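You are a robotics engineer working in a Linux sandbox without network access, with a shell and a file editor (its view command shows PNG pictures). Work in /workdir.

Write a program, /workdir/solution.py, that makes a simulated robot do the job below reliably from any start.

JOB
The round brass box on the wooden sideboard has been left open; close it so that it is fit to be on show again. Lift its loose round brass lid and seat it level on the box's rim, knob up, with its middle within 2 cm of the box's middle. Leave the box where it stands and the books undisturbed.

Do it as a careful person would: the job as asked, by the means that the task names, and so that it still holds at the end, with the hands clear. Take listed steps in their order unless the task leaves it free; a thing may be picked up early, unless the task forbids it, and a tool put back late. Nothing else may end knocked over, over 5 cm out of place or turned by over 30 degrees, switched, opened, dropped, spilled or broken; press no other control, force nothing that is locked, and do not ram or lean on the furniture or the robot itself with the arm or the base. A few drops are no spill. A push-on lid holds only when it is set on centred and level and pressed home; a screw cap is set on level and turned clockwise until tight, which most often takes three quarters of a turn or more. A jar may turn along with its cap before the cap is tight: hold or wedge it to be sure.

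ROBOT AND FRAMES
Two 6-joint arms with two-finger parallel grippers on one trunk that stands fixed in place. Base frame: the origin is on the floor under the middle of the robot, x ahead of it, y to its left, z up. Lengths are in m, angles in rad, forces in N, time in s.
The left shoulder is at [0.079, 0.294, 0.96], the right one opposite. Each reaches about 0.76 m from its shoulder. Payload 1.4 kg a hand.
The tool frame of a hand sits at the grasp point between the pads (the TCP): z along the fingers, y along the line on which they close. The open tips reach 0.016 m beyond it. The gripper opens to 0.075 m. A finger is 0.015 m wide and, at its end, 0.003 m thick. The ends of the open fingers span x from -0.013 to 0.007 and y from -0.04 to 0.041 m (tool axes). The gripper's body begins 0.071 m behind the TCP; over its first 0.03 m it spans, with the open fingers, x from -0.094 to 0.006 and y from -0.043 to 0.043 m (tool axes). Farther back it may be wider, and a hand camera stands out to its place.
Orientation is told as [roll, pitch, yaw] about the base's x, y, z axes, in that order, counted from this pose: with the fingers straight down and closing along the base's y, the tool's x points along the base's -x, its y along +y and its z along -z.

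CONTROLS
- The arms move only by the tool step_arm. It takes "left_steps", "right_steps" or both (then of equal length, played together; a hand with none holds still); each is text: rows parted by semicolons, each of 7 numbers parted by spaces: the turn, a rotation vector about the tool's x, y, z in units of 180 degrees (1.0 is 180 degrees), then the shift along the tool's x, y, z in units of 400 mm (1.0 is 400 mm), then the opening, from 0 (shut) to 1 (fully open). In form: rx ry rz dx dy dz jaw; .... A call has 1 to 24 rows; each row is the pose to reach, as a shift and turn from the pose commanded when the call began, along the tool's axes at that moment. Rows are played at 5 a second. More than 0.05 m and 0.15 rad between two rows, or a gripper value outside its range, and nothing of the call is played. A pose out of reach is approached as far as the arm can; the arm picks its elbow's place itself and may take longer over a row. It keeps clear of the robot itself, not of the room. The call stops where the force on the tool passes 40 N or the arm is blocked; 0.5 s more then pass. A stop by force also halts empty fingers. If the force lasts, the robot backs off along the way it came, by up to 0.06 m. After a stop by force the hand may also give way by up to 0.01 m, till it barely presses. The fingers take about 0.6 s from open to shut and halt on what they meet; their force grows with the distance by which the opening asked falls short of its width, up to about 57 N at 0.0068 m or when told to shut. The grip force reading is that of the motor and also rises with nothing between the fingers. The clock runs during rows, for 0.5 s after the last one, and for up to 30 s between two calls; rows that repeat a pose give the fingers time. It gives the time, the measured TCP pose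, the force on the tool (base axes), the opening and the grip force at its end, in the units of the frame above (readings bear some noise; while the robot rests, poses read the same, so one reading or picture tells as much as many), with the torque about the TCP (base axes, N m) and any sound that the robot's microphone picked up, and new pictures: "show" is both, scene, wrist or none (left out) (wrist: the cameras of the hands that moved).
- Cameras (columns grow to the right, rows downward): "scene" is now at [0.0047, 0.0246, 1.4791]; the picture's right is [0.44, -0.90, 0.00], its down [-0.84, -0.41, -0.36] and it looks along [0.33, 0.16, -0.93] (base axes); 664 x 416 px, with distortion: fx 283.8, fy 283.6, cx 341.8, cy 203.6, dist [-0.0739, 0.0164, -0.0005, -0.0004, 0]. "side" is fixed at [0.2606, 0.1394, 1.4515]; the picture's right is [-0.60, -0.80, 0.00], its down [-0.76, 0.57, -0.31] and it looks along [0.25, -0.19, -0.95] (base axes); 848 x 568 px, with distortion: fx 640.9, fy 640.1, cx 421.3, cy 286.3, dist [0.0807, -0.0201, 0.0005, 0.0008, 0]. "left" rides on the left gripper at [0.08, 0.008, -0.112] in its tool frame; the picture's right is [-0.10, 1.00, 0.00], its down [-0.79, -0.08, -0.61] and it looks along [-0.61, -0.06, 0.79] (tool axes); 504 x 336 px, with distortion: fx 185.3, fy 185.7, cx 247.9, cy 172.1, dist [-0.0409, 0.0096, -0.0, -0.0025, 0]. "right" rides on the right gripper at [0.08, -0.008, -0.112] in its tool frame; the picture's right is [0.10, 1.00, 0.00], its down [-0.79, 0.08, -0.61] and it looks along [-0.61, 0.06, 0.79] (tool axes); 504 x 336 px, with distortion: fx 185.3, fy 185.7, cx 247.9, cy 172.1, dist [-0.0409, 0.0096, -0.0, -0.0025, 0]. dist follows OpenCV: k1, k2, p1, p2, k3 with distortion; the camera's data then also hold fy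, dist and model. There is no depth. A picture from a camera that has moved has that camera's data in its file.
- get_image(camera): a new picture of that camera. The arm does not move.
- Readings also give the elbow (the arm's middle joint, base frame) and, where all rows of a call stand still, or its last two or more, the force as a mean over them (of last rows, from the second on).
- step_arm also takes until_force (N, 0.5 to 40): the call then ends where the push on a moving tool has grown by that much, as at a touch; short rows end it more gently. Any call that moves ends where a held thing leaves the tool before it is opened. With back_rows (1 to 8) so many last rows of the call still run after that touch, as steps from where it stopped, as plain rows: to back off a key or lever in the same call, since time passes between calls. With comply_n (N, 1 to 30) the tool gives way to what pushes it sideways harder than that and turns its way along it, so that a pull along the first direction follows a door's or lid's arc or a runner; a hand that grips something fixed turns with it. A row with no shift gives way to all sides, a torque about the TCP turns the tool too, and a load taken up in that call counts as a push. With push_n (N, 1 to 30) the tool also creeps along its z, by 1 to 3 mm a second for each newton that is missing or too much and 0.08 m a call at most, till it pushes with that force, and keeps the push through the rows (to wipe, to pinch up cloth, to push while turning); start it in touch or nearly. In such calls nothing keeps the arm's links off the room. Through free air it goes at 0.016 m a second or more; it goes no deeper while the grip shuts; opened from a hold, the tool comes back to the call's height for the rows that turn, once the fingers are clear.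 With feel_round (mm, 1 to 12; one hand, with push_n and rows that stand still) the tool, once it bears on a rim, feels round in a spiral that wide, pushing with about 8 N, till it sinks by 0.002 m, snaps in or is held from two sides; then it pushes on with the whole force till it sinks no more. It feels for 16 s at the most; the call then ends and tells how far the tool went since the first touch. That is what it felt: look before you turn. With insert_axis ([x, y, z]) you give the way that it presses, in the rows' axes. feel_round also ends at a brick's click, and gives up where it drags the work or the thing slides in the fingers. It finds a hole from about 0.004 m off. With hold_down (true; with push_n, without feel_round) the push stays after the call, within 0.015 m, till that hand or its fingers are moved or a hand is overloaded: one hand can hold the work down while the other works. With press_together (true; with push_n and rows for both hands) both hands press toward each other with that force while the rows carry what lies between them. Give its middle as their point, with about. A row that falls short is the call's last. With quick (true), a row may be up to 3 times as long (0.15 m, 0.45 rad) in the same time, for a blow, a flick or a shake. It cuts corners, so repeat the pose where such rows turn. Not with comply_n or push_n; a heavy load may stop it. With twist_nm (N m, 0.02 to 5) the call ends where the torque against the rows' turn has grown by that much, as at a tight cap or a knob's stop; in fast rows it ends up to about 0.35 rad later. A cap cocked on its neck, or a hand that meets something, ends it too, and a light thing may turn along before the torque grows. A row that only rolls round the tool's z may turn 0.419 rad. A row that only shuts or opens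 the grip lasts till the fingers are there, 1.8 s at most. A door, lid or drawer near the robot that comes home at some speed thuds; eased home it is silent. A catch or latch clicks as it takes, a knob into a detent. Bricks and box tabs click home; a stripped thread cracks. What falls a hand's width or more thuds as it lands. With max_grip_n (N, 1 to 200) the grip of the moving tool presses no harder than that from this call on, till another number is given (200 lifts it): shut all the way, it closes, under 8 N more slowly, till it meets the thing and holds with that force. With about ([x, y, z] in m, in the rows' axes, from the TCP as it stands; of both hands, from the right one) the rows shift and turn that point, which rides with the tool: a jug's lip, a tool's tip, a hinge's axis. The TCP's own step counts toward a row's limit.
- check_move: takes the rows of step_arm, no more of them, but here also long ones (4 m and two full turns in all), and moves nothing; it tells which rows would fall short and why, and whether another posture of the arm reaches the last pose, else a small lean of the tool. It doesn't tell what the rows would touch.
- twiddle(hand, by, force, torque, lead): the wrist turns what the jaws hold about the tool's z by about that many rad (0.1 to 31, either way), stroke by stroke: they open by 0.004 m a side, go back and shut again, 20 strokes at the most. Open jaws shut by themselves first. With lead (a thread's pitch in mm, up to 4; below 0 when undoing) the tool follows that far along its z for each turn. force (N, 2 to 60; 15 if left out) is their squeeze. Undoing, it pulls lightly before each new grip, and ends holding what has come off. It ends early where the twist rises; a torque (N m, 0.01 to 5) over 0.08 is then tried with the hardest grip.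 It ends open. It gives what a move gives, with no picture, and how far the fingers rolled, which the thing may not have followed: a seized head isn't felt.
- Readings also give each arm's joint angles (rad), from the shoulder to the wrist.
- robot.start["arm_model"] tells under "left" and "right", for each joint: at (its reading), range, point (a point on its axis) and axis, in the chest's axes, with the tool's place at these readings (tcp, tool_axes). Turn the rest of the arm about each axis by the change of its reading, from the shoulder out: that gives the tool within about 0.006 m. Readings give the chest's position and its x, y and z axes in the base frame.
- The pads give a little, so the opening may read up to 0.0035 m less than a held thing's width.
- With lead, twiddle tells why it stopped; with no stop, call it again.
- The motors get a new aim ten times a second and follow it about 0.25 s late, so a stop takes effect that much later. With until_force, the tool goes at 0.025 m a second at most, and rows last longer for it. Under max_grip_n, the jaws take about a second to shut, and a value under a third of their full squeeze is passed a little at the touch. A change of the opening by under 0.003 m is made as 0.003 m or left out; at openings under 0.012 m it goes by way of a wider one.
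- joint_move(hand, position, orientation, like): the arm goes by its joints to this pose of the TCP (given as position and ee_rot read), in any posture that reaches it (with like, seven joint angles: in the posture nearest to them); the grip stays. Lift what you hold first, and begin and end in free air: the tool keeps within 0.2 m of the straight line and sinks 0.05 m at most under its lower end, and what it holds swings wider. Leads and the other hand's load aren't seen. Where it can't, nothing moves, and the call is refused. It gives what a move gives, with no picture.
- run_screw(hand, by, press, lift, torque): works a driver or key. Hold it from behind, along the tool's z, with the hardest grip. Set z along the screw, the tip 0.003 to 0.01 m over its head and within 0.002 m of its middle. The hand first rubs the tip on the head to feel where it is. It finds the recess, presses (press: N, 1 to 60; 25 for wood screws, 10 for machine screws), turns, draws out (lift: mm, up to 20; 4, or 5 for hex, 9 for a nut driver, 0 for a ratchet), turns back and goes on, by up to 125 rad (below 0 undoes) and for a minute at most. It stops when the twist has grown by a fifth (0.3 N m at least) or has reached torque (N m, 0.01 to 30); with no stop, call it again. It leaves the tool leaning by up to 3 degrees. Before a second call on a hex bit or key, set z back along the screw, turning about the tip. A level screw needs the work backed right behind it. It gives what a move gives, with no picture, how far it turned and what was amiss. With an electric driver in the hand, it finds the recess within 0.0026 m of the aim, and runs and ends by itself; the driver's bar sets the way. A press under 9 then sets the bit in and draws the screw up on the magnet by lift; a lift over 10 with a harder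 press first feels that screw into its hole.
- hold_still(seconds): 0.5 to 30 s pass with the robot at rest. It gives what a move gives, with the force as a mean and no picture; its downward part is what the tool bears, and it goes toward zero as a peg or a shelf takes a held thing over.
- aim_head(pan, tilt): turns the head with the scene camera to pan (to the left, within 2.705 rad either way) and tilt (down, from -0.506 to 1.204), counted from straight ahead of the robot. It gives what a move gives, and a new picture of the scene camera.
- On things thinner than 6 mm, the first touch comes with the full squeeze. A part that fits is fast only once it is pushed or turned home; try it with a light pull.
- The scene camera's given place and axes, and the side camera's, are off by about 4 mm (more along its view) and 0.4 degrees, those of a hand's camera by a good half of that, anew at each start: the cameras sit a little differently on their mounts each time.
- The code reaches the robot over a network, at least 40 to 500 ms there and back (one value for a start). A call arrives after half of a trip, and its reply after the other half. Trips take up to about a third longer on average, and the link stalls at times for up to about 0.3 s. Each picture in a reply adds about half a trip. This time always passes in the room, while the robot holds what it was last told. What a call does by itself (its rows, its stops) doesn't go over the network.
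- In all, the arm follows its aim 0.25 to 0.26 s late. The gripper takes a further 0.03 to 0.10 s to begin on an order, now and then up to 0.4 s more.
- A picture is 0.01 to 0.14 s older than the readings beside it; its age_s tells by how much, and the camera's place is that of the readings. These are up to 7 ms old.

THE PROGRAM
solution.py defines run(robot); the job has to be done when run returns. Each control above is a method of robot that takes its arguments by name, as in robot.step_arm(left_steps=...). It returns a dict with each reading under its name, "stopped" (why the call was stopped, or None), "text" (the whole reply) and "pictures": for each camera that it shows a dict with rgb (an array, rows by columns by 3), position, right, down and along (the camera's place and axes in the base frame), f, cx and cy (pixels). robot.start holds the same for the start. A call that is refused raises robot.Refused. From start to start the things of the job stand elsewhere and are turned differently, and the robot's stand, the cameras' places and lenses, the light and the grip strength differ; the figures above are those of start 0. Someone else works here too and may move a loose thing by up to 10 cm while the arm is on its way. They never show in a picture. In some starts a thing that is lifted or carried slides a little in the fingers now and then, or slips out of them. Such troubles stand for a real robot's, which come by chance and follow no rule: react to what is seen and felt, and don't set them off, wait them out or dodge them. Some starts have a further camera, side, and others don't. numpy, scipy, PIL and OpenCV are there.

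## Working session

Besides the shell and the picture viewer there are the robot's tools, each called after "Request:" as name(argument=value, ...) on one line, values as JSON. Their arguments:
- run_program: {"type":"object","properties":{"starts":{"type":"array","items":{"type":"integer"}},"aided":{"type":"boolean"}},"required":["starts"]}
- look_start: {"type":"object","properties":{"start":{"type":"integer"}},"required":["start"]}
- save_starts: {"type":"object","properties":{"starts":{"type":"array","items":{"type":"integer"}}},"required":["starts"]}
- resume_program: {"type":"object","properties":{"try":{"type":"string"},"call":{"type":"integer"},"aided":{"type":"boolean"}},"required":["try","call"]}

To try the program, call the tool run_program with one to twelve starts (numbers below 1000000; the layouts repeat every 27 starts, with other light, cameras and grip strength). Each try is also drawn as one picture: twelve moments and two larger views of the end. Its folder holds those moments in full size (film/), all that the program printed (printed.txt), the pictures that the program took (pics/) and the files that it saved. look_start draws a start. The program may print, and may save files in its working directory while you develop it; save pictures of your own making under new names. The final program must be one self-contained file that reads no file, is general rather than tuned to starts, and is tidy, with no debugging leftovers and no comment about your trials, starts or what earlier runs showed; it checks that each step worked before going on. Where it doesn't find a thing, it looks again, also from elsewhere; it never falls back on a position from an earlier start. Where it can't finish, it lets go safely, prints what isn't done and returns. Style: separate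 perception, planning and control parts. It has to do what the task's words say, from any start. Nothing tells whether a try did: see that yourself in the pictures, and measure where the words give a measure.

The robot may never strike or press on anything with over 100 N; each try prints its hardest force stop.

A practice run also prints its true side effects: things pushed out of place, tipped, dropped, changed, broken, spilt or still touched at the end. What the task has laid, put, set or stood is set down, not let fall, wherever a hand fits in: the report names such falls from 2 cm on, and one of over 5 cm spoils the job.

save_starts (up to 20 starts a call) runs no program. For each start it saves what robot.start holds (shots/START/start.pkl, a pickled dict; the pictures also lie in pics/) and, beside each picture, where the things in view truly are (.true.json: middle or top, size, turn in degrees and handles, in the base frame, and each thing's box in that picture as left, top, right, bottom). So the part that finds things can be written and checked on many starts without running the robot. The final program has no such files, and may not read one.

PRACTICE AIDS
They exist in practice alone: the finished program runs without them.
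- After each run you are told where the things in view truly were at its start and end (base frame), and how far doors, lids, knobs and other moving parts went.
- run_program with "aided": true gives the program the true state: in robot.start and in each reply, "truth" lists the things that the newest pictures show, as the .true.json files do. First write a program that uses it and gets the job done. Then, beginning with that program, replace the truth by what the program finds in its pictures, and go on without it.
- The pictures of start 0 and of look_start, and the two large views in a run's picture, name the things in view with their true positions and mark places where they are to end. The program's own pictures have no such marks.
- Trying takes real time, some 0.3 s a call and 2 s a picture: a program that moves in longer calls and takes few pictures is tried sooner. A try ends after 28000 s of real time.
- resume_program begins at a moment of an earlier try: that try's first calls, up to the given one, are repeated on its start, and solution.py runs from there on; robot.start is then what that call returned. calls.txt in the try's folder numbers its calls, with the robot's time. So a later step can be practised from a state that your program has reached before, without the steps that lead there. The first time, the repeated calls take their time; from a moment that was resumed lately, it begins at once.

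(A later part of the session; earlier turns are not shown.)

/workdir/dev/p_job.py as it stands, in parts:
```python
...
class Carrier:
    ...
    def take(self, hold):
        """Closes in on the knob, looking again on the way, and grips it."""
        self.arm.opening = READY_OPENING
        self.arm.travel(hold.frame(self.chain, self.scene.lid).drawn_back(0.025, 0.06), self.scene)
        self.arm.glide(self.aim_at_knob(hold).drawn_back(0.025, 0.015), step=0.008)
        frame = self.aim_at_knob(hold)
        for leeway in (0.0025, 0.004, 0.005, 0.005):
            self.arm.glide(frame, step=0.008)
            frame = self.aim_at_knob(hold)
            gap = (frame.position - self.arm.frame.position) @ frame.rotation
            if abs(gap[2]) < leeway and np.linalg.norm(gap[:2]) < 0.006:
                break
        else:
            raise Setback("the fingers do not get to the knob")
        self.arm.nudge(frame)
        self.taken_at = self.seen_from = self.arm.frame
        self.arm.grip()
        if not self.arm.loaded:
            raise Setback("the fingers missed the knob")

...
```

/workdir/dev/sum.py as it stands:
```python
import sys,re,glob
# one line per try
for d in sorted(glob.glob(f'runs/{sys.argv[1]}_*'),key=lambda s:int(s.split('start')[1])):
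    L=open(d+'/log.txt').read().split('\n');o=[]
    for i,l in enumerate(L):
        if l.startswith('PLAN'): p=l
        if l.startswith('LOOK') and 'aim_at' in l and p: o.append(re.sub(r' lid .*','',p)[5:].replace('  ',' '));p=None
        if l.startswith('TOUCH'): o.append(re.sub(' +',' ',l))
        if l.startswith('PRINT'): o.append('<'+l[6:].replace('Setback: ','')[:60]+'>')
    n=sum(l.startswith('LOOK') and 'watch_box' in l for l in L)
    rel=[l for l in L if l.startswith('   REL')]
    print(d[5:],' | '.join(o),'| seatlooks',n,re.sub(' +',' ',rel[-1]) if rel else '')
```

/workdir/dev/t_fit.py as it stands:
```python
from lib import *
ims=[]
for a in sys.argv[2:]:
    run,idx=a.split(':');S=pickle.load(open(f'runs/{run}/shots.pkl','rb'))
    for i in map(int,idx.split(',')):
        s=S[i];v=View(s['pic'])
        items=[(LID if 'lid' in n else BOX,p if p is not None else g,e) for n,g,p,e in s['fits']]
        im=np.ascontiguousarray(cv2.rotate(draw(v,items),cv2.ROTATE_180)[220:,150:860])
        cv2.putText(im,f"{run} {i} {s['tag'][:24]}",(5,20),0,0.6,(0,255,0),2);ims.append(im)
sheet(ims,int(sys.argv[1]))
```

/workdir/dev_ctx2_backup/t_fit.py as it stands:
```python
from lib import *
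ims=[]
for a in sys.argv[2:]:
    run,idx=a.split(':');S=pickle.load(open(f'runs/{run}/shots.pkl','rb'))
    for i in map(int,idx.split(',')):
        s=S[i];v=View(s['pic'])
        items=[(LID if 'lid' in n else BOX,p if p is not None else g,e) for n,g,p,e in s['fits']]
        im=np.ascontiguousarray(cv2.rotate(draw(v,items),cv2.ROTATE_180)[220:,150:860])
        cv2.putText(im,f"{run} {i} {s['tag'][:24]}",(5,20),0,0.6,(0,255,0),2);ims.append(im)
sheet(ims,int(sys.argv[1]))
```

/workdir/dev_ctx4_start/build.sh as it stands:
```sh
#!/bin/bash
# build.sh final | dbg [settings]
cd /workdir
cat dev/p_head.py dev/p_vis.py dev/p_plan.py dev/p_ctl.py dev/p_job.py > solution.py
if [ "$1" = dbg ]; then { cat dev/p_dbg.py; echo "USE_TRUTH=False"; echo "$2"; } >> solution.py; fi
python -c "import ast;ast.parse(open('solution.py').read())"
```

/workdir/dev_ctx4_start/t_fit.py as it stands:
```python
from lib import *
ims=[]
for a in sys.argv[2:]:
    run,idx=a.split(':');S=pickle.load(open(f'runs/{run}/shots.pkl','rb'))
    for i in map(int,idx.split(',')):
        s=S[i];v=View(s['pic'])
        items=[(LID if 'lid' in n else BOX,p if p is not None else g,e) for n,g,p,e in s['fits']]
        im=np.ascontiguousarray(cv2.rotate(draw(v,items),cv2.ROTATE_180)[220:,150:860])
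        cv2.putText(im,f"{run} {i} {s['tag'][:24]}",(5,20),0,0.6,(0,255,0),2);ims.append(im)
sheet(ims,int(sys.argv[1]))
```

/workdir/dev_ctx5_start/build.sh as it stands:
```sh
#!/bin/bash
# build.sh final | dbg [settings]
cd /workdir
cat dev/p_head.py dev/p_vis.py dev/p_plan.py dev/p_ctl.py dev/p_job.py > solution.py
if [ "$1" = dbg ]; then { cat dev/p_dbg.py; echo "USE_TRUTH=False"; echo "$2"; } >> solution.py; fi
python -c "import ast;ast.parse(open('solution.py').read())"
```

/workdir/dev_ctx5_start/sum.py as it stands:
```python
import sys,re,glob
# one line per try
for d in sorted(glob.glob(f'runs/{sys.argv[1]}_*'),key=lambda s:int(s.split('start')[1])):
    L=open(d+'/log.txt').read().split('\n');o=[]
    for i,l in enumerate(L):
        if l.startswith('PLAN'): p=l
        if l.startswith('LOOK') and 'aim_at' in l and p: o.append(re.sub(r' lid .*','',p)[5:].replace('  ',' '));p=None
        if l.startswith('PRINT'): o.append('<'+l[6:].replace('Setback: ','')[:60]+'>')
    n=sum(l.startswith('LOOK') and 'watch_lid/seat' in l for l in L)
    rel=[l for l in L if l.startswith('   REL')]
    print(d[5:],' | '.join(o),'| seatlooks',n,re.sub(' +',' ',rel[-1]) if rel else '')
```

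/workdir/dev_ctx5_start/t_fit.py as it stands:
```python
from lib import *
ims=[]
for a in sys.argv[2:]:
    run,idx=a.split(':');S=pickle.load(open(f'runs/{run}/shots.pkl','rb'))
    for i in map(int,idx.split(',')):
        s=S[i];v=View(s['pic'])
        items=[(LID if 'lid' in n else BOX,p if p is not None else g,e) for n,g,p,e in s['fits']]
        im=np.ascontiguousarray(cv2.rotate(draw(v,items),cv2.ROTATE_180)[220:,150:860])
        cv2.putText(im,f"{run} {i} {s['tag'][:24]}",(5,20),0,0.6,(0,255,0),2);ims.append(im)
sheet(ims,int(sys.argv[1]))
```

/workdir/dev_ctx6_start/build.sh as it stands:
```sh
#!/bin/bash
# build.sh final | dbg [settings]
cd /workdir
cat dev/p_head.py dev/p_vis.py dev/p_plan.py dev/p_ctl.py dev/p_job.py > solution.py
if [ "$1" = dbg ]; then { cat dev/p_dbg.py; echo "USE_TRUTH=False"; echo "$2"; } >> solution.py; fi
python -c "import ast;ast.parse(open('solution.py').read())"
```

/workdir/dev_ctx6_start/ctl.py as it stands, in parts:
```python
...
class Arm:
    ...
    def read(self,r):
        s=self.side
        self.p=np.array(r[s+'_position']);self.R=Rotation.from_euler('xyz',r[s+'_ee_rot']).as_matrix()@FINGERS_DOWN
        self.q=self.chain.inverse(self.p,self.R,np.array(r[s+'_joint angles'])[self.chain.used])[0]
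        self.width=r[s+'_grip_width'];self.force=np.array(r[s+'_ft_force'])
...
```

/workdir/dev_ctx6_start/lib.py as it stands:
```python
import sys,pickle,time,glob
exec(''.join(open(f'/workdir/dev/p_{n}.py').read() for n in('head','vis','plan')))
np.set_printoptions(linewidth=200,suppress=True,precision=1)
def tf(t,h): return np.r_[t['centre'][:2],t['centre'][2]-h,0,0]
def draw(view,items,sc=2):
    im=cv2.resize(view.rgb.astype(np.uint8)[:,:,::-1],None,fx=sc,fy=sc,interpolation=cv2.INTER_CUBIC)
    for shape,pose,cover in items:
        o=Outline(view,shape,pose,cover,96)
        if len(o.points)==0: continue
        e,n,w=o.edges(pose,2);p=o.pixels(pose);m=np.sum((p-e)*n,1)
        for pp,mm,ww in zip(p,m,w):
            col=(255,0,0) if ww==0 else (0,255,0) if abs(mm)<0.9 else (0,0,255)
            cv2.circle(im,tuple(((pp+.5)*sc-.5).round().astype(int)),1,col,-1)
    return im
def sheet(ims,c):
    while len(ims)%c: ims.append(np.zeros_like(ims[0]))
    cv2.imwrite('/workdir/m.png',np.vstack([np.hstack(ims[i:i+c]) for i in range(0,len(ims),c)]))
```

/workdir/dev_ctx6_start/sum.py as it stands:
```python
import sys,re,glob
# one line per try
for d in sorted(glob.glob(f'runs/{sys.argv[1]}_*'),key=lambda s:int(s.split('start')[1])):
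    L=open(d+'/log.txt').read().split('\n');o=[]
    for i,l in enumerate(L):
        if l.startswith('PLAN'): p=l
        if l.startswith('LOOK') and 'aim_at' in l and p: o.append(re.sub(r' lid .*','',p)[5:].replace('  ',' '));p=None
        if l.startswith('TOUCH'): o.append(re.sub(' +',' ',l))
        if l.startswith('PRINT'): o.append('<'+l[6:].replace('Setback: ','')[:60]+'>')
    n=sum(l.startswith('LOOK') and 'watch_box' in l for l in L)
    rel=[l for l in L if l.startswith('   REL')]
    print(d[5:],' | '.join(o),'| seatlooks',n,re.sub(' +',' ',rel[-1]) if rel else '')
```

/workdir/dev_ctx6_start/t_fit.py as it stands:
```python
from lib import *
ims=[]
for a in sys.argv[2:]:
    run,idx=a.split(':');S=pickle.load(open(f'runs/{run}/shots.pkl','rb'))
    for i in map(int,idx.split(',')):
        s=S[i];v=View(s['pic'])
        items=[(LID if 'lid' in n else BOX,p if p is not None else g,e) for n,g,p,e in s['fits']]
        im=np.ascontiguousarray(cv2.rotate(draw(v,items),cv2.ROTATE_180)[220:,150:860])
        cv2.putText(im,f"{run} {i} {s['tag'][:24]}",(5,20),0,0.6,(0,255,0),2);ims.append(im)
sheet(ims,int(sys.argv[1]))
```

```bash
cd /workdir; python dev/t_fit.py 3 032_start36:14,15,18,23,24,8
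```

```text
(no output)
```

View /workdir/m.png

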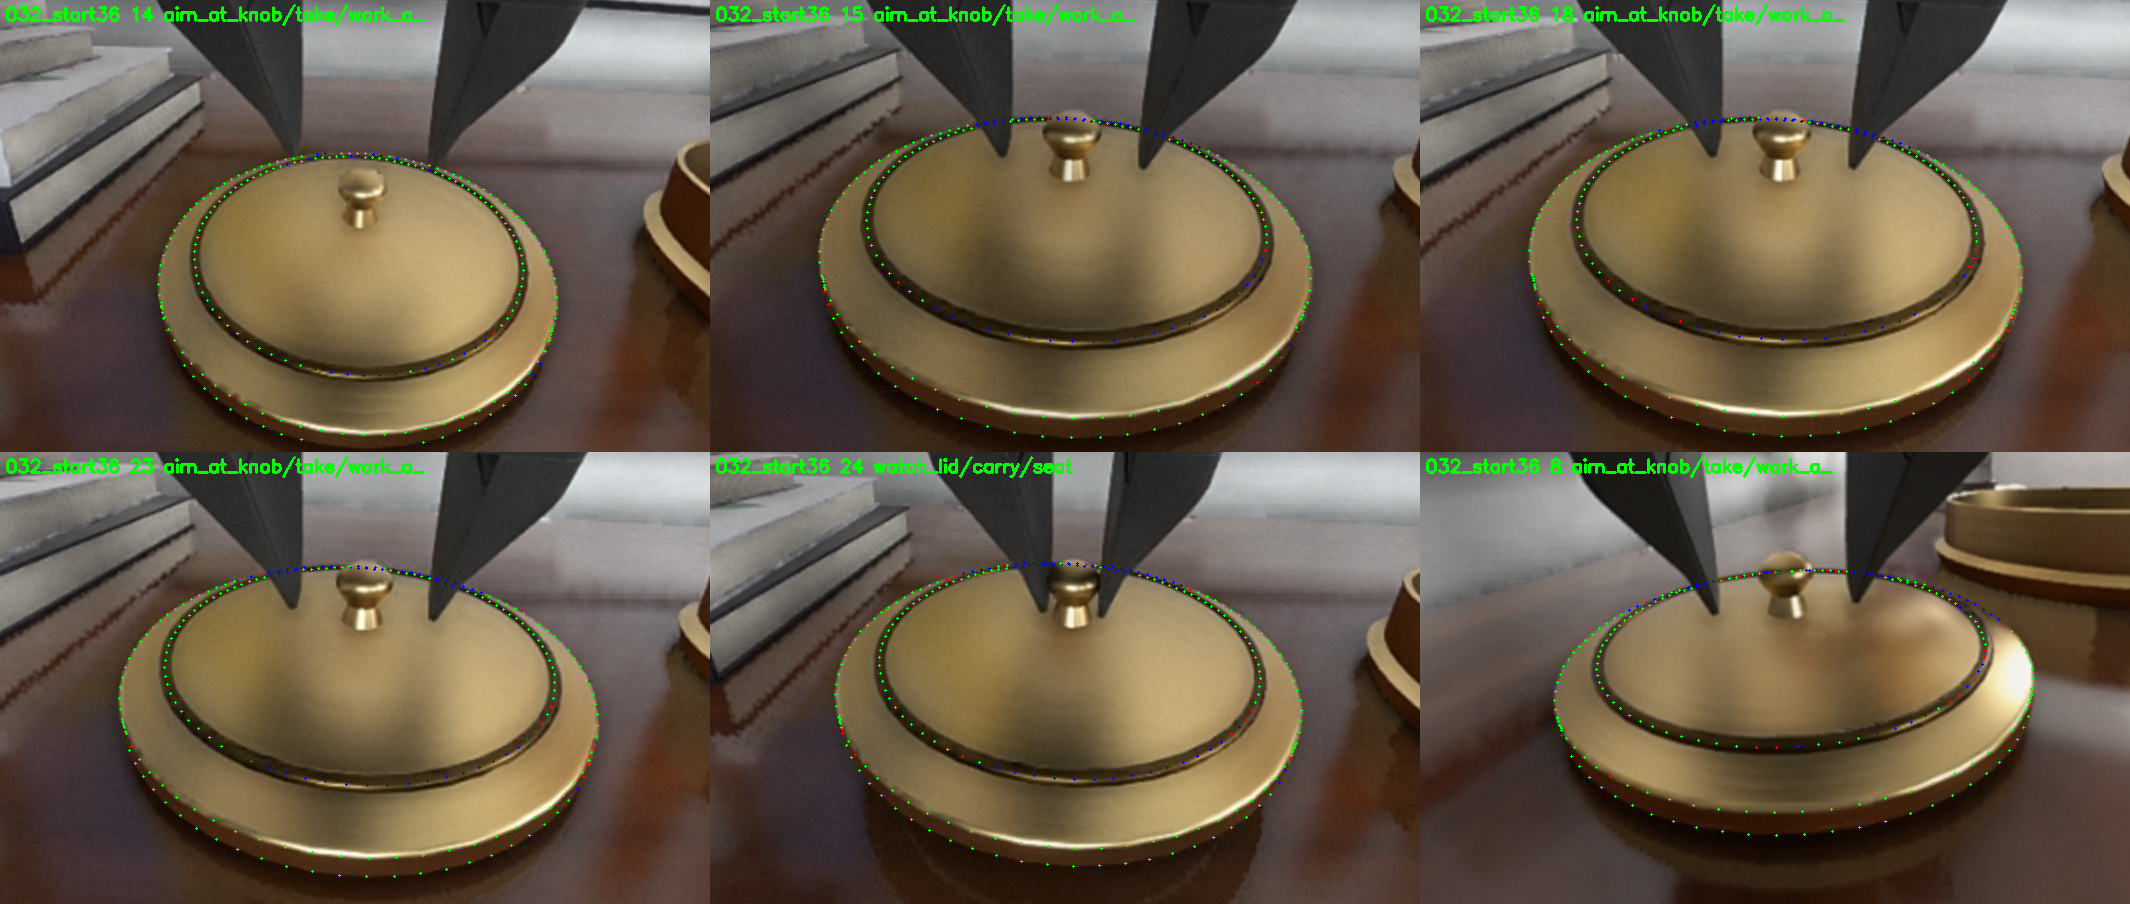

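```bash
cd /workdir; python - <<'EOF'
def sub(f,a,b):
    s=open(f).read(); assert s.count(a)==1,(f,a,s.count(a)); open(f,'w').write(s.replace(a,b))
sub('dev/p_job.py','np.linalg.norm(gap[:2]) < 0.006:','np.linalg.norm(gap[:2]) < leeway + 0.0035:')
EOF
dev/build.sh dbg "MOST_ROUNDS=6"
```

```text
(no output)
```

Request:
run_program(starts=[39,40,41,43,44,45,47,48,49,50,51,53], aided=true)

```text
start 39: the program ran to its end; ended at 79 s after 37 calls; force stops 0; side effects: none; picture: runs/033_start39/film.png
truly, at the start (base frame, m): brass lid middle [0.471, 0.165, 0.58], turned 45.0 degrees; round brass box middle [0.605, -0.069, 0.582], turned 27.0 degrees; Ferns book middle [0.266, 0.385, 0.651], turned -43.0 degrees; Paper book middle [0.269, 0.36, 0.626], turned -48.0 degrees; Quiet Rooms book middle [0.305, 0.353, 0.601], turned -39.0 degrees; Stone book middle [0.319, 0.353, 0.574], turned -45.0 degrees; far top sideboard drawer middle [0.401, 0.249, 0.426], slid to 0.0 (shut 0.0, open 0.3)
truly, at the end (base frame, m): brass lid middle [0.606, -0.068, 0.62], turned 19.0 degrees; round brass box middle [0.605, -0.069, 0.582], turned 27.0 degrees; Ferns book middle [0.266, 0.385, 0.651], turned -43.0 degrees; Paper book middle [0.269, 0.36, 0.626], turned -48.0 degrees; Quiet Rooms book middle [0.305, 0.353, 0.601], turned -39.0 degrees; Stone book middle [0.319, 0.353, 0.574], turned -45.0 degrees
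truly, parts that move: far top sideboard drawer slides from 0 (shut) to 300 (open) mm: 0 at the start, 0 to 0 on the way, 0 at the end; near top sideboard drawer slides from 0 (shut) to 300 (open) mm: 0 at the start, 0 to 0 on the way, 0 at the end; far middle sideboard drawer slides from 0 (shut) to 300 (open) mm: 0 at the start, 0 to 0 on the way, 0 at the end; near middle sideboard drawer slides from 0 (shut) to 300 (open) mm: 0 at the start, 0 to 0 on the way, 0 at the end
The box is closed.

start 40: the program ran to its end; ended at 79 s after 35 calls; force stops 0; side effects: none; picture: runs/033_start40/film.png
truly, at the start (base frame, m): brass lid middle [0.429, 0.078, 0.58], turned -44.0 degrees; round brass box middle [0.7, -0.085, 0.582], turned 81.0 degrees; Quiet Rooms book middle [0.291, 0.319, 0.601], turned -39.0 degrees; Paper book middle [0.255, 0.326, 0.626], turned -48.0 degrees; Ferns book middle [0.252, 0.351, 0.651], turned -43.0 degrees; Stone book middle [0.305, 0.319, 0.574], turned -45.0 degrees; far top sideboard drawer middle [0.366, 0.284, 0.426], slid to 0.0 (shut 0.0, open 0.3)
truly, at the end (base frame, m): brass lid middle [0.699, -0.087, 0.62], turned -71.0 degrees; round brass box middle [0.7, -0.085, 0.582], turned 81.0 degrees; Ferns book middle [0.252, 0.351, 0.651], turned -43.0 degrees; Paper book middle [0.255, 0.326, 0.626], turned -48.0 degrees; Quiet Rooms book middle [0.291, 0.319, 0.601], turned -39.0 degrees; Stone book middle [0.305, 0.319, 0.574], turned -45.0 degrees; far top sideboard drawer middle [0.366, 0.284, 0.426], slid to 0.0 (shut 0.0, open 0.3)
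truly, parts that move: far top sideboard drawer slides from 0 (shut) to 300 (open) mm: 0 at the start, 0 to 0 on the way, 0 at the end; near top sideboard drawer slides from 0 (shut) to 300 (open) mm: 0 at the start, 0 to 0 on the way, 0 at the end; far middle sideboard drawer slides from 0 (shut) to 300 (open) mm: 0 at the start, 0 to 0 on the way, 0 at the end; near middle sideboard drawer slides from 0 (shut) to 300 (open) mm: 0 at the start, 0 to 0 on the way, 0 at the end; near sideboard left door turns from 0 (shut) to 100 (open) degrees: 0 at the start, 0 to 0 on the way, 0 at the end
The box is closed.

start 41: the program ran to its end; ended at 140 s after 64 calls; force stops 0; side effects: none; picture: runs/033_start41/film.png
truly, at the start (base frame, m): brass lid middle [0.614, 0.214, 0.58], turned 38.0 degrees; round brass box middle [0.686, -0.047, 0.582], turned -112.0 degrees; Ferns book middle [0.369, 0.397, 0.651], turned -43.0 degrees; Paper book middle [0.373, 0.373, 0.626], turned -48.0 degrees; short blue vase middle [0.107, 0.744, 0.707], turned 45.0 degrees; Quiet Rooms book middle [0.408, 0.366, 0.601], turned -39.0 degrees; Stone book middle [0.422, 0.366, 0.574], turned -45.0 degrees
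truly, at the end (base frame, m): brass lid middle [0.686, -0.048, 0.62], turned -15.0 degrees; round brass box middle [0.686, -0.047, 0.582], turned -112.0 degrees; Ferns book middle [0.369, 0.397, 0.651], turned -43.0 degrees; Paper book middle [0.373, 0.373, 0.626], turned -48.0 degrees; Quiet Rooms book middle [0.408, 0.366, 0.601], turned -39.0 degrees; Stone book middle [0.422, 0.366, 0.574], turned -45.0 degrees
truly, parts that move: near top sideboard drawer slides from 0 (shut) to 300 (open) mm: 0 at the start, 0 to 0 on the way, 0 at the end; far top sideboard drawer slides from 0 (shut) to 300 (open) mm: 0 at the start, 0 to 0 on the way, 0 at the end; far middle sideboard drawer slides from 0 (shut) to 300 (open) mm: 0 at the start, 0 to 0 on the way, 0 at the end; near middle sideboard drawer slides from 0 (shut) to 300 (open) mm: 0 at the start, 0 to 0 on the way, 0 at the end
The box is closed.

start 43: the program ran to its end; ended at 133 s after 61 calls; force stops 0; side effects: none; picture: runs/033_start43/film.png
truly, at the start (base frame, m): brass lid middle [0.54, 0.105, 0.58], turned 104.0 degrees; round brass box middle [0.67, -0.102, 0.582], turned 113.0 degrees; Paper book middle [0.362, 0.362, 0.626], turned -48.0 degrees; Ferns book middle [0.359, 0.387, 0.651], turned -43.0 degrees; Quiet Rooms book middle [0.397, 0.355, 0.601], turned -39.0 degrees; Stone book middle [0.412, 0.355, 0.574], turned -45.0 degrees; far top sideboard drawer middle [0.401, 0.249, 0.426], slid to 0.0 (shut 0.0, open 0.3)
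truly, at the end (base frame, m): brass lid middle [0.669, -0.104, 0.62], turned 77.0 degrees; round brass box middle [0.67, -0.102, 0.582], turned 113.0 degrees; Ferns book middle [0.359, 0.387, 0.651], turned -43.0 degrees; Paper book middle [0.362, 0.362, 0.626], turned -48.0 degrees; Quiet Rooms book middle [0.397, 0.355, 0.601], turned -39.0 degrees; Stone book middle [0.412, 0.355, 0.574], turned -45.0 degrees
truly, parts that move: far top sideboard drawer slides from 0 (shut) to 300 (open) mm: 0 at the start, 0 to 0 on the way, 0 at the end; near top sideboard drawer slides from 0 (shut) to 300 (open) mm: 0 at the start, 0 to 0 on the way, 0 at the end; near middle sideboard drawer slides from 0 (shut) to 300 (open) mm: 0 at the start, 0 to 0 on the way, 0 at the end; far middle sideboard drawer slides from 0 (shut) to 300 (open) mm: 0 at the start, 0 to 0 on the way, 0 at the end
Setback: right arm: stopped in row 17 (right hand): the held thing left the tool; the commanded pose is now the measured one.
The box is closed.

start 44: the program ran to its end; ended at 93 s after 38 calls; force stops 0; side effects: none; picture: runs/033_start44/film.png
truly, at the start (base frame, m): brass lid middle [0.576, 0.235, 0.58], turned -40.0 degrees; round brass box middle [0.598, -0.024, 0.582], turned -38.0 degrees; Ferns book middle [0.331, 0.43, 0.651], turned -43.0 degrees; Paper book middle [0.335, 0.405, 0.626], turned -48.0 degrees; Quiet Rooms book middle [0.37, 0.398, 0.601], turned -39.0 degrees; Stone book middle [0.384, 0.398, 0.574], turned -45.0 degrees; far top sideboard drawer middle [0.366, 0.284, 0.426], slid to 0.0 (shut 0.0, open 0.3)
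truly, at the end (base frame, m): brass lid middle [0.598, -0.025, 0.62], turned -94.0 degrees; round brass box middle [0.598, -0.024, 0.582], turned -38.0 degrees; Ferns book middle [0.331, 0.43, 0.651], turned -43.0 degrees; Paper book middle [0.335, 0.405, 0.626], turned -48.0 degrees; Quiet Rooms book middle [0.37, 0.398, 0.601], turned -39.0 degrees; Stone book middle [0.384, 0.398, 0.574], turned -45.0 degrees; far top sideboard drawer middle [0.366, 0.284, 0.426], slid to 0.0 (shut 0.0, open 0.3)
truly, parts that move: far top sideboard drawer slides from 0 (shut) to 300 (open) mm: 0 at the start, 0 to 0 on the way, 0 at the end; near top sideboard drawer slides from 0 (shut) to 300 (open) mm: 0 at the start, 0 to 0 on the way, 0 at the end; far middle sideboard drawer slides from 0 (shut) to 300 (open) mm: 0 at the start, 0 to 0 on the way, 0 at the end; near middle sideboard drawer slides from 0 (shut) to 300 (open) mm: 0 at the start, 0 to 0 on the way, 0 at the end
The box is closed.

start 45: the program ran to its end; ended at 78 s after 38 calls; force stops 0; side effects: none; picture: runs/033_start45/film.png
truly, at the start (base frame, m): brass lid middle [0.525, 0.112, 0.58], turned 45.0 degrees; round brass box middle [0.652, -0.072, 0.582], turned -140.0 degrees; Ferns book middle [0.32, 0.331, 0.651], turned -43.0 degrees; Paper book middle [0.323, 0.306, 0.626], turned -48.0 degrees; Quiet Rooms book middle [0.359, 0.299, 0.601], turned -39.0 degrees; Stone book middle [0.373, 0.299, 0.574], turned -45.0 degrees; far top sideboard drawer middle [0.366, 0.284, 0.426], slid to 0.0 (shut 0.0, open 0.3)
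truly, at the end (base frame, m): brass lid middle [0.65, -0.071, 0.62], turned 27.0 degrees; round brass box middle [0.652, -0.072, 0.582], turned -140.0 degrees; Ferns book middle [0.32, 0.331, 0.651], turned -43.0 degrees; Paper book middle [0.323, 0.306, 0.626], turned -48.0 degrees; Quiet Rooms book middle [0.359, 0.299, 0.601], turned -39.0 degrees; Stone book middle [0.373, 0.299, 0.574], turned -45.0 degrees; far top sideboard drawer middle [0.366, 0.284, 0.426], slid to 0.0 (shut 0.0, open 0.3)
truly, parts that move: far top sideboard drawer slides from 0 (shut) to 300 (open) mm: 0 at the start, 0 to 0 on the way, 0 at the end; near top sideboard drawer slides from 0 (shut) to 300 (open) mm: 0 at the start, 0 to 0 on the way, 0 at the end; near middle sideboard drawer slides from 0 (shut) to 300 (open) mm: 0 at the start, 0 to 0 on the way, 0 at the end; far middle sideboard drawer slides from 0 (shut) to 300 (open) mm: 0 at the start, 0 to 0 on the way, 0 at the end
The box is closed.

start 47: the program ran to its end; ended at 75 s after 38 calls; force stops 0; side effects: none; picture: runs/033_start47/film.png
truly, at the start (base frame, m): brass lid middle [0.416, 0.214, 0.58], turned -133.0 degrees; round brass box middle [0.587, 0.086, 0.582], turned 113.0 degrees; Ferns book middle [0.182, 0.469, 0.651], turned -43.0 degrees; Quiet Rooms book middle [0.221, 0.437, 0.601], turned -39.0 degrees; Paper book middle [0.185, 0.444, 0.626], turned -48.0 degrees; Stone book middle [0.235, 0.437, 0.574], turned -45.0 degrees; near top sideboard drawer middle [0.638, 0.012, 0.426], slid to 0.0 (shut 0.0, open 0.3); far top sideboard drawer middle [0.366, 0.285, 0.426], slid to 0.0 (shut 0.0, open 0.3)
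truly, at the end (base frame, m): brass lid middle [0.586, 0.086, 0.62], turned -142.0 degrees; round brass box middle [0.587, 0.086, 0.582], turned 113.0 degrees; Ferns book middle [0.182, 0.469, 0.651], turned -43.0 degrees; Paper book middle [0.185, 0.444, 0.626], turned -48.0 degrees; Quiet Rooms book middle [0.221, 0.437, 0.601], turned -39.0 degrees; Stone book middle [0.235, 0.437, 0.574], turned -45.0 degrees; far top sideboard drawer middle [0.366, 0.285, 0.426], slid to 0.0 (shut 0.0, open 0.3)
truly, parts that move: near top sideboard drawer slides from 0 (shut) to 300 (open) mm: 0 at the start, 0 to 0 on the way, 0 at the end; far top sideboard drawer slides from 0 (shut) to 300 (open) mm: 0 at the start, 0 to 0 on the way, 0 at the end; far middle sideboard drawer slides from 0 (shut) to 300 (open) mm: 0 at the start, 0 to 0 on the way, 0 at the end; near middle sideboard drawer slides from 0 (shut) to 300 (open) mm: 0 at the start, 0 to 0 on the way, 0 at the end
The box is closed.

start 48: the program ran to its end; ended at 89 s after 42 calls; force stops 0; side effects: none; picture: runs/033_start48/film.png
truly, at the start (base frame, m): brass lid middle [0.361, 0.205, 0.58], turned -49.0 degrees; round brass box middle [0.572, 0.006, 0.582], turned -105.0 degrees; Ferns book middle [0.18, 0.47, 0.651], turned -43.0 degrees; Paper book middle [0.184, 0.445, 0.626], turned -48.0 degrees; Quiet Rooms book middle [0.219, 0.438, 0.601], turned -39.0 degrees; Stone book middle [0.233, 0.438, 0.574], turned -45.0 degrees; far top sideboard drawer middle [0.366, 0.284, 0.426], slid to 0.0 (shut 0.0, open 0.3)
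truly, at the end (base frame, m): brass lid middle [0.57, 0.008, 0.62], turned -71.0 degrees; round brass box middle [0.572, 0.006, 0.582], turned -105.0 degrees; Ferns book middle [0.18, 0.47, 0.651], turned -43.0 degrees; Paper book middle [0.184, 0.445, 0.626], turned -48.0 degrees; Quiet Rooms book middle [0.219, 0.438, 0.601], turned -39.0 degrees; Stone book middle [0.233, 0.438, 0.574], turned -45.0 degrees; far top sideboard drawer middle [0.366, 0.284, 0.426], slid to 0.0 (shut 0.0, open 0.3)
truly, parts that move: far top sideboard drawer slides from 0 (shut) to 300 (open) mm: 0 at the start, 0 to 0 on the way, 0 at the end; near top sideboard drawer slides from 0 (shut) to 300 (open) mm: 0 at the start, 0 to 0 on the way, 0 at the end; far middle sideboard drawer slides from 0 (shut) to 300 (open) mm: 0 at the start, 0 to 0 on the way, 0 at the end; near middle sideboard drawer slides from 0 (shut) to 300 (open) mm: 0 at the start, 0 to 0 on the way, 0 at the end
The box is closed.

start 49: the program ran to its end; ended at 76 s after 34 calls; force stops 0; side effects: none; picture: runs/033_start49/film.png
truly, at the start (base frame, m): brass lid middle [0.507, 0.266, 0.58], turned -137.0 degrees; round brass box middle [0.584, 0.041, 0.582], turned -149.0 degrees; Ferns book middle [0.218, 0.433, 0.651], turned -43.0 degrees; Paper book middle [0.221, 0.408, 0.626], turned -48.0 degrees; Quiet Rooms book middle [0.257, 0.401, 0.601], turned -39.0 degrees; Stone book middle [0.271, 0.401, 0.574], turned -45.0 degrees
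truly, at the end (base frame, m): brass lid middle [0.583, 0.041, 0.62], turned -160.0 degrees; round brass box middle [0.584, 0.041, 0.582], turned -149.0 degrees; Ferns book middle [0.218, 0.433, 0.651], turned -43.0 degrees; Paper book middle [0.221, 0.408, 0.626], turned -48.0 degrees; Quiet Rooms book middle [0.257, 0.401, 0.601], turned -39.0 degrees; Stone book middle [0.271, 0.401, 0.574], turned -45.0 degrees
truly, parts that move: far top sideboard drawer slides from 0 (shut) to 300 (open) mm: 0 at the start, 0 to 0 on the way, 0 at the end; near top sideboard drawer slides from 0 (shut) to 300 (open) mm: 0 at the start, 0 to 0 on the way, 0 at the end; far middle sideboard drawer slides from 0 (shut) to 300 (open) mm: 0 at the start, 0 to 0 on the way, 0 at the end; near middle sideboard drawer slides from 0 (shut) to 300 (open) mm: 0 at the start, 0 to 0 on the way, 0 at the end
The box is closed.

start 50: the program ran to its end; ended at 141 s after 62 calls; force stops 0; side effects: none; picture: runs/033_start50/film.png
truly, at the start (base frame, m): brass lid middle [0.602, 0.104, 0.58], turned 52.0 degrees; round brass box middle [0.709, -0.081, 0.582], turned 138.0 degrees; Ferns book middle [0.318, 0.332, 0.651], turned -43.0 degrees; Paper book middle [0.322, 0.308, 0.626], turned -48.0 degrees; Quiet Rooms book middle [0.357, 0.3, 0.601], turned -39.0 degrees; Stone book middle [0.371, 0.3, 0.574], turned -45.0 degrees; far top sideboard drawer middle [0.437, 0.214, 0.426], slid to 0.0 (shut 0.0, open 0.3)
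truly, at the end (base frame, m): brass lid middle [0.709, -0.081, 0.62], turned 53.0 degrees; round brass box middle [0.709, -0.081, 0.582], turned 138.0 degrees; Ferns book middle [0.318, 0.332, 0.651], turned -43.0 degrees; Paper book middle [0.322, 0.308, 0.626], turned -48.0 degrees; Quiet Rooms book middle [0.357, 0.3, 0.601], turned -39.0 degrees; Stone book middle [0.371, 0.3, 0.574], turned -45.0 degrees; short blue vase middle [0.143, 0.708, 0.707], turned 45.0 degrees
truly, parts that move: far top sideboard drawer slides from 0 (shut) to 300 (open) mm: 0 at the start, 0 to 0 on the way, 0 at the end; near top sideboard drawer slides from 0 (shut) to 300 (open) mm: 0 at the start, 0 to 0 on the way, 0 at the end; near middle sideboard drawer slides from 0 (shut) to 300 (open) mm: 0 at the start, 0 to 0 on the way, 0 at the end; far middle sideboard drawer slides from 0 (shut) to 300 (open) mm: 0 at the start, 0 to 0 on the way, 0 at the end
The box is closed.

start 51: the program ran to its end; ended at 111 s after 51 calls; force stops 0; side effects: none; picture: runs/033_start51/film.png
truly, at the start (base frame, m): brass lid middle [0.433, 0.348, 0.58], turned -133.0 degrees; round brass box middle [0.537, 0.119, 0.582], turned 173.0 degrees; Ferns book middle [0.154, 0.497, 0.651], turned -43.0 degrees; Paper book middle [0.157, 0.472, 0.626], turned -48.0 degrees; Quiet Rooms book middle [0.192, 0.465, 0.601], turned -39.0 degrees; Stone book middle [0.207, 0.465, 0.574], turned -45.0 degrees
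truly, at the end (base frame, m): brass lid middle [0.535, 0.121, 0.62], turned -149.0 degrees; round brass box middle [0.537, 0.119, 0.582], turned 173.0 degrees; Ferns book middle [0.154, 0.497, 0.651], turned -43.0 degrees; Paper book middle [0.157, 0.472, 0.626], turned -48.0 degrees; Quiet Rooms book middle [0.192, 0.465, 0.601], turned -39.0 degrees; Stone book middle [0.207, 0.465, 0.574], turned -45.0 degrees; far top sideboard drawer middle [0.366, 0.284, 0.426], slid to 0.0 (shut 0.0, open 0.3)
truly, parts that move: far top sideboard drawer slides from 0 (shut) to 300 (open) mm: 0 at the start, 0 to 0 on the way, 0 at the end; near top sideboard drawer slides from 0 (shut) to 300 (open) mm: 0 at the start, 0 to 0 on the way, 0 at the end; far middle sideboard drawer slides from 0 (shut) to 300 (open) mm: 0 at the start, 0 to 0 on the way, 0 at the end; near middle sideboard drawer slides from 0 (shut) to 300 (open) mm: 0 at the start, 0 to 0 on the way, 0 at the end
Setback: the lid has moved.
The box is closed.

start 53: the program ran to its end; ended at 84 s after 39 calls; force stops 0; side effects: none; picture: runs/033_start53/film.png
truly, at the start (base frame, m): brass lid middle [0.554, 0.232, 0.58], turned -55.0 degrees; round brass box middle [0.626, -0.02, 0.582], turned -152.0 degrees; Ferns book middle [0.254, 0.397, 0.651], turned -43.0 degrees; Paper book middle [0.257, 0.372, 0.626], turned -48.0 degrees; Quiet Rooms book middle [0.293, 0.365, 0.601], turned -39.0 degrees; Stone book middle [0.307, 0.365, 0.574], turned -45.0 degrees; far top sideboard drawer middle [0.401, 0.249, 0.426], slid to 0.0 (shut 0.0, open 0.3)
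truly, at the end (base frame, m): brass lid middle [0.625, -0.02, 0.62], turned -92.0 degrees; round brass box middle [0.626, -0.02, 0.582], turned -152.0 degrees; Ferns book middle [0.254, 0.397, 0.651], turned -43.0 degrees; Paper book middle [0.257, 0.372, 0.626], turned -48.0 degrees; Quiet Rooms book middle [0.293, 0.365, 0.601], turned -39.0 degrees; Stone book middle [0.307, 0.365, 0.574], turned -45.0 degrees
truly, parts that move: far top sideboard drawer slides from 0 (shut) to 300 (open) mm: 0 at the start, 0 to 0 on the way, 0 at the end; near top sideboard drawer slides from 0 (shut) to 300 (open) mm: 0 at the start, 0 to 0 on the way, 0 at the end; far middle sideboard drawer slides from 0 (shut) to 300 (open) mm: 0 at the start, 0 to 0 on the way, 0 at the end; near middle sideboard drawer slides from 0 (shut) to 300 (open) mm: 0 at the start, 0 to 0 on the way, 0 at the end
The box is closed.
```

```bash
cd /workdir; python dev/sum.py 033; python dev/lg.py 033_start43 | cut -c1-200
```

```text
033_start39 right take 40/0/0 leave 40/0/0  | TOUCH True [-1.4 -0.4 1.9] | <The box is closed.> | seatlooks 3  REL [ 2.2 0.8 -1. ] slant [-0.1 0. ]
033_start40 right take 58/0/0 leave 58/0/0  | TOUCH True [0.1 0.7 2.9] | <The box is closed.> | seatlooks 2  REL [-0. -2.1 -0.6] slant [-0.1 -0.1]
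033_start41 left take 30/20/0 leave 30/0/0 [514.4 89.1] | right take 54/0/0 leave 54/0/0  | TOUCH True [-0.2 1. 1.2] | <The box is closed.> | seatlooks 2  REL [ 1.3 -0.9 -0.5] slant [-0.1 -0.4]
033_start43 right take 42/0/0 leave 42/0/0  | <right arm: stopped in row 17 (right hand): the held thing le> | right take 42/0/0 leave 42/0/0  | TOUCH True [-0.5 1.5 1.6] | <The box is closed.> | seatlooks 2  REL [-0.4 -1.4 -1.4] slant [ 0.2 -0. ]
033_start44 left take 36/30/0 leave 36/0/2  | TOUCH True [-1.5 -1.2 1.6] | <The box is closed.> | seatlooks 3  REL [ 0.3 -1.3 -0.8] slant [0. 0.4]
033_start45 right take 40/0/0 leave 40/0/0  | TOUCH True [-1.2 -0.3 2. ] | <The box is closed.> | seatlooks 4  REL [-0.9 1.9 -0.8] slant [0. 0.]
033_start47 left take 30/0/0 leave 30/0/0  | TOUCH True [-1.6 -1. 0.9] | <The box is closed.> | seatlooks 4  REL [-0.8 -0.5 -0.7] slant [-0.1 -0.1]
033_start48 left take 30/10/0 leave 30/0/0  | TOUCH True [-1.5 -0.7 2. ] | <The box is closed.> | seatlooks 6  REL [-0.3 1.6 -1.1] slant [0.1 0.2]
033_start49 left take 30/0/0 leave 30/0/0  | TOUCH True [-1.3 -0.5 0.8] | <The box is closed.> | seatlooks 2  REL [-0.6 -0.3 -0.8] slant [0.1 0.3]
033_start50 left take 30/0/0 leave 30/20/0 [578.3 105. ] | right take 56/0/0 leave 56/0/0  | TOUCH True [0. 1. 0.3] | <The box is closed.> | seatlooks 2  REL [ 1. 0.1 -0.6] slant [-0.1 -0.2]
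033_start51 left take 30/0/0 leave 30/0/0  | <the lid has moved.> | left take 30/0/0 leave 30/0/0  | TOUCH False [2. 4. 3.2] | TOUCH True [-1.6 -1.3 1.6] | <The box is closed.> | seatlooks 4  REL [-0.9 0.8 -1.5] slant [0.2 0. ]
033_start53 left take 46/20/0 leave 46/0/0  | TOUCH True [0.1 0.5 0.5] | <The box is closed.> | seatlooks 3  REL [-0.3 -0.4 -1.2] slant [-0.1 0.3]
SURVEY lid [541.4 110.2 562.1] [-0.5 -0.3] box [673.3 -97.7 560.7] true lid [540 105 559.5] 0
PLAN right take 42/0/0 leave 42/0/1 lid [541.4 110.2 562.1] box [673.3 -97.7 560.7]
#0 inspect L38.1/1.59 T[540 105 559.5] t0 | box m0.75 s[-0.9 -0.2] dg[1 -3.3 1.8] e[4.3 1 3.1]
#1 inspect L38.1/1.68 T[540 105 559.5] t0 | lid m0.81 s[-0.6 -0.7] dg[-0.4 3.8 -3.4] e[2 5.7 1 ]
PLAN right take 42/0/0 leave 42/0/0 lid [542 110.7 560.5] box [674.3 -101 562.6]
#2 aim_at_knob/take L42.4/1.14 T[540 105 559.5] t0 | lid m0.93 s[-0.9 -0.6] dg[2 -2.1 0.9]
#3 aim_at_knob/take L43.5/1.04 T[540 105 559.5] t0 | lid m0.85 s[-0.9 -0.6] dg[1.1 -2.7 -0 ]
#4 aim_at_knob/take L43.5/0.73 T[540 105 559.5] t0 | lid m0.72 s[-1 -0.7] dg[0.6 -0.1 -0 ]
#5 watch_lid/carry/seat L43.0/0.82 T[539 103 578.5] t0 | lid m0.74 s[-0.9 -0.6] dg[-0.8 0 -0.1]
PRINT Setback: right arm: stopped in row 17 (right hand): the held thing left the tool; the commanded pose is now the measured one.
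SURVEY lid [603.9 17.8 586.2] [-11.7 15.4] box [673.3 -97.7 560.7] true lid [598 19 583.5] 20
PLAN right take 42/0/0 leave 42/0/0 lid [604.9 14.5 588 ] box [674.3 -101 562.6]
#6 inspect L37.5/1.59 T[598 19 583.5] t20 | lid m0.73 s[-13.5 16.6] dg[-3.8 0.5 -2.3] e[3.1 -4 2.2] | box m0.68 s[-0.9 -0.2] dg[-1.1 2.8 -0.1] e[3.2 3.8 3 ] REL [-71.5 113.3 -16.7] slant [-12.6 16.8]
PLAN right take 42/0/0 leave 42/0/0 lid [601.1 15 585.7] box [673.2 -98.2 562.5]
#7 aim_at_knob/take L48.1/1.24 T[598 19 583.5] t20 | lid m0.95 s[-13.4 17 ] dg[7.2 -1.8 -0.6]
#8 aim_at_knob/take L48.4/1.11 T[598 19 583.5] t20 | lid m0.81 s[-13.2 16.9] dg[-0.1 -1.1 0.4]
#9 aim_at_knob/take L49.0/0.84 T[598 19 583.5] t20 | lid m0.68 s[-13.2 16.8] dg[0.7 -0.1 0.3]
#10 watch_lid/carry/seat L47.5/0.92 T[594 16 600.5] t20 | lid m0.75 s[-11.1 18.4] dg[-0.3 -0.9 -0.3]
#11 watch_lid/watch_box/centre L47.0/0.78 T[10 10 31] t2 | lid m0.62 s[-3.3 -0.9] dg[-0.2 -0.7 -0 ] | box m0.81 s[-1 -0.1] dg[4.5 -7 0.4] REL [9.8 10.5 29.8] slant [-2.4 -0.8]
#12 watch_lid/watch_box/centre L45.4/0.75 T[6 2 16] t1 | lid m0.64 s[-2 -0.6] dg[0.3 0.3 0.2] | box m0.65 s[-1 -0.1] dg[4 -6.9 0.3] REL [6.5 2.2 15.4] slant [-0.9 -0.5]
#13 watch_lid/is_seen_to_miss/seat L44.4/0.75 T[-1 -2 2] t1 | lid m0.70 s[-0.2 0.1] dg[-1.9 -0.7 -0.2] | box m0.68 s[-1 -0] dg[-1.3 0.4 -0.4] REL [-0.8 -1.4 0.5] slant [0.8 0.1]
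TOUCH True [-0.5 1.5 1.6]
#14 inspect L38.0/1.60 T[-1 -2 0] t0 | lid m0.72 s[-0.6 -0.2] dg[-0.2 -0.8 -1.2] e[3.4 4.8 1.8] | box m0.90 s[-0.9 -0.2] dg[0.2 0.6 0.2] e[3.3 4.3 3.2] REL [-0.4 -1.4 -1.4] slant [0.2 -0 ]
PRINT The box is closed.
```

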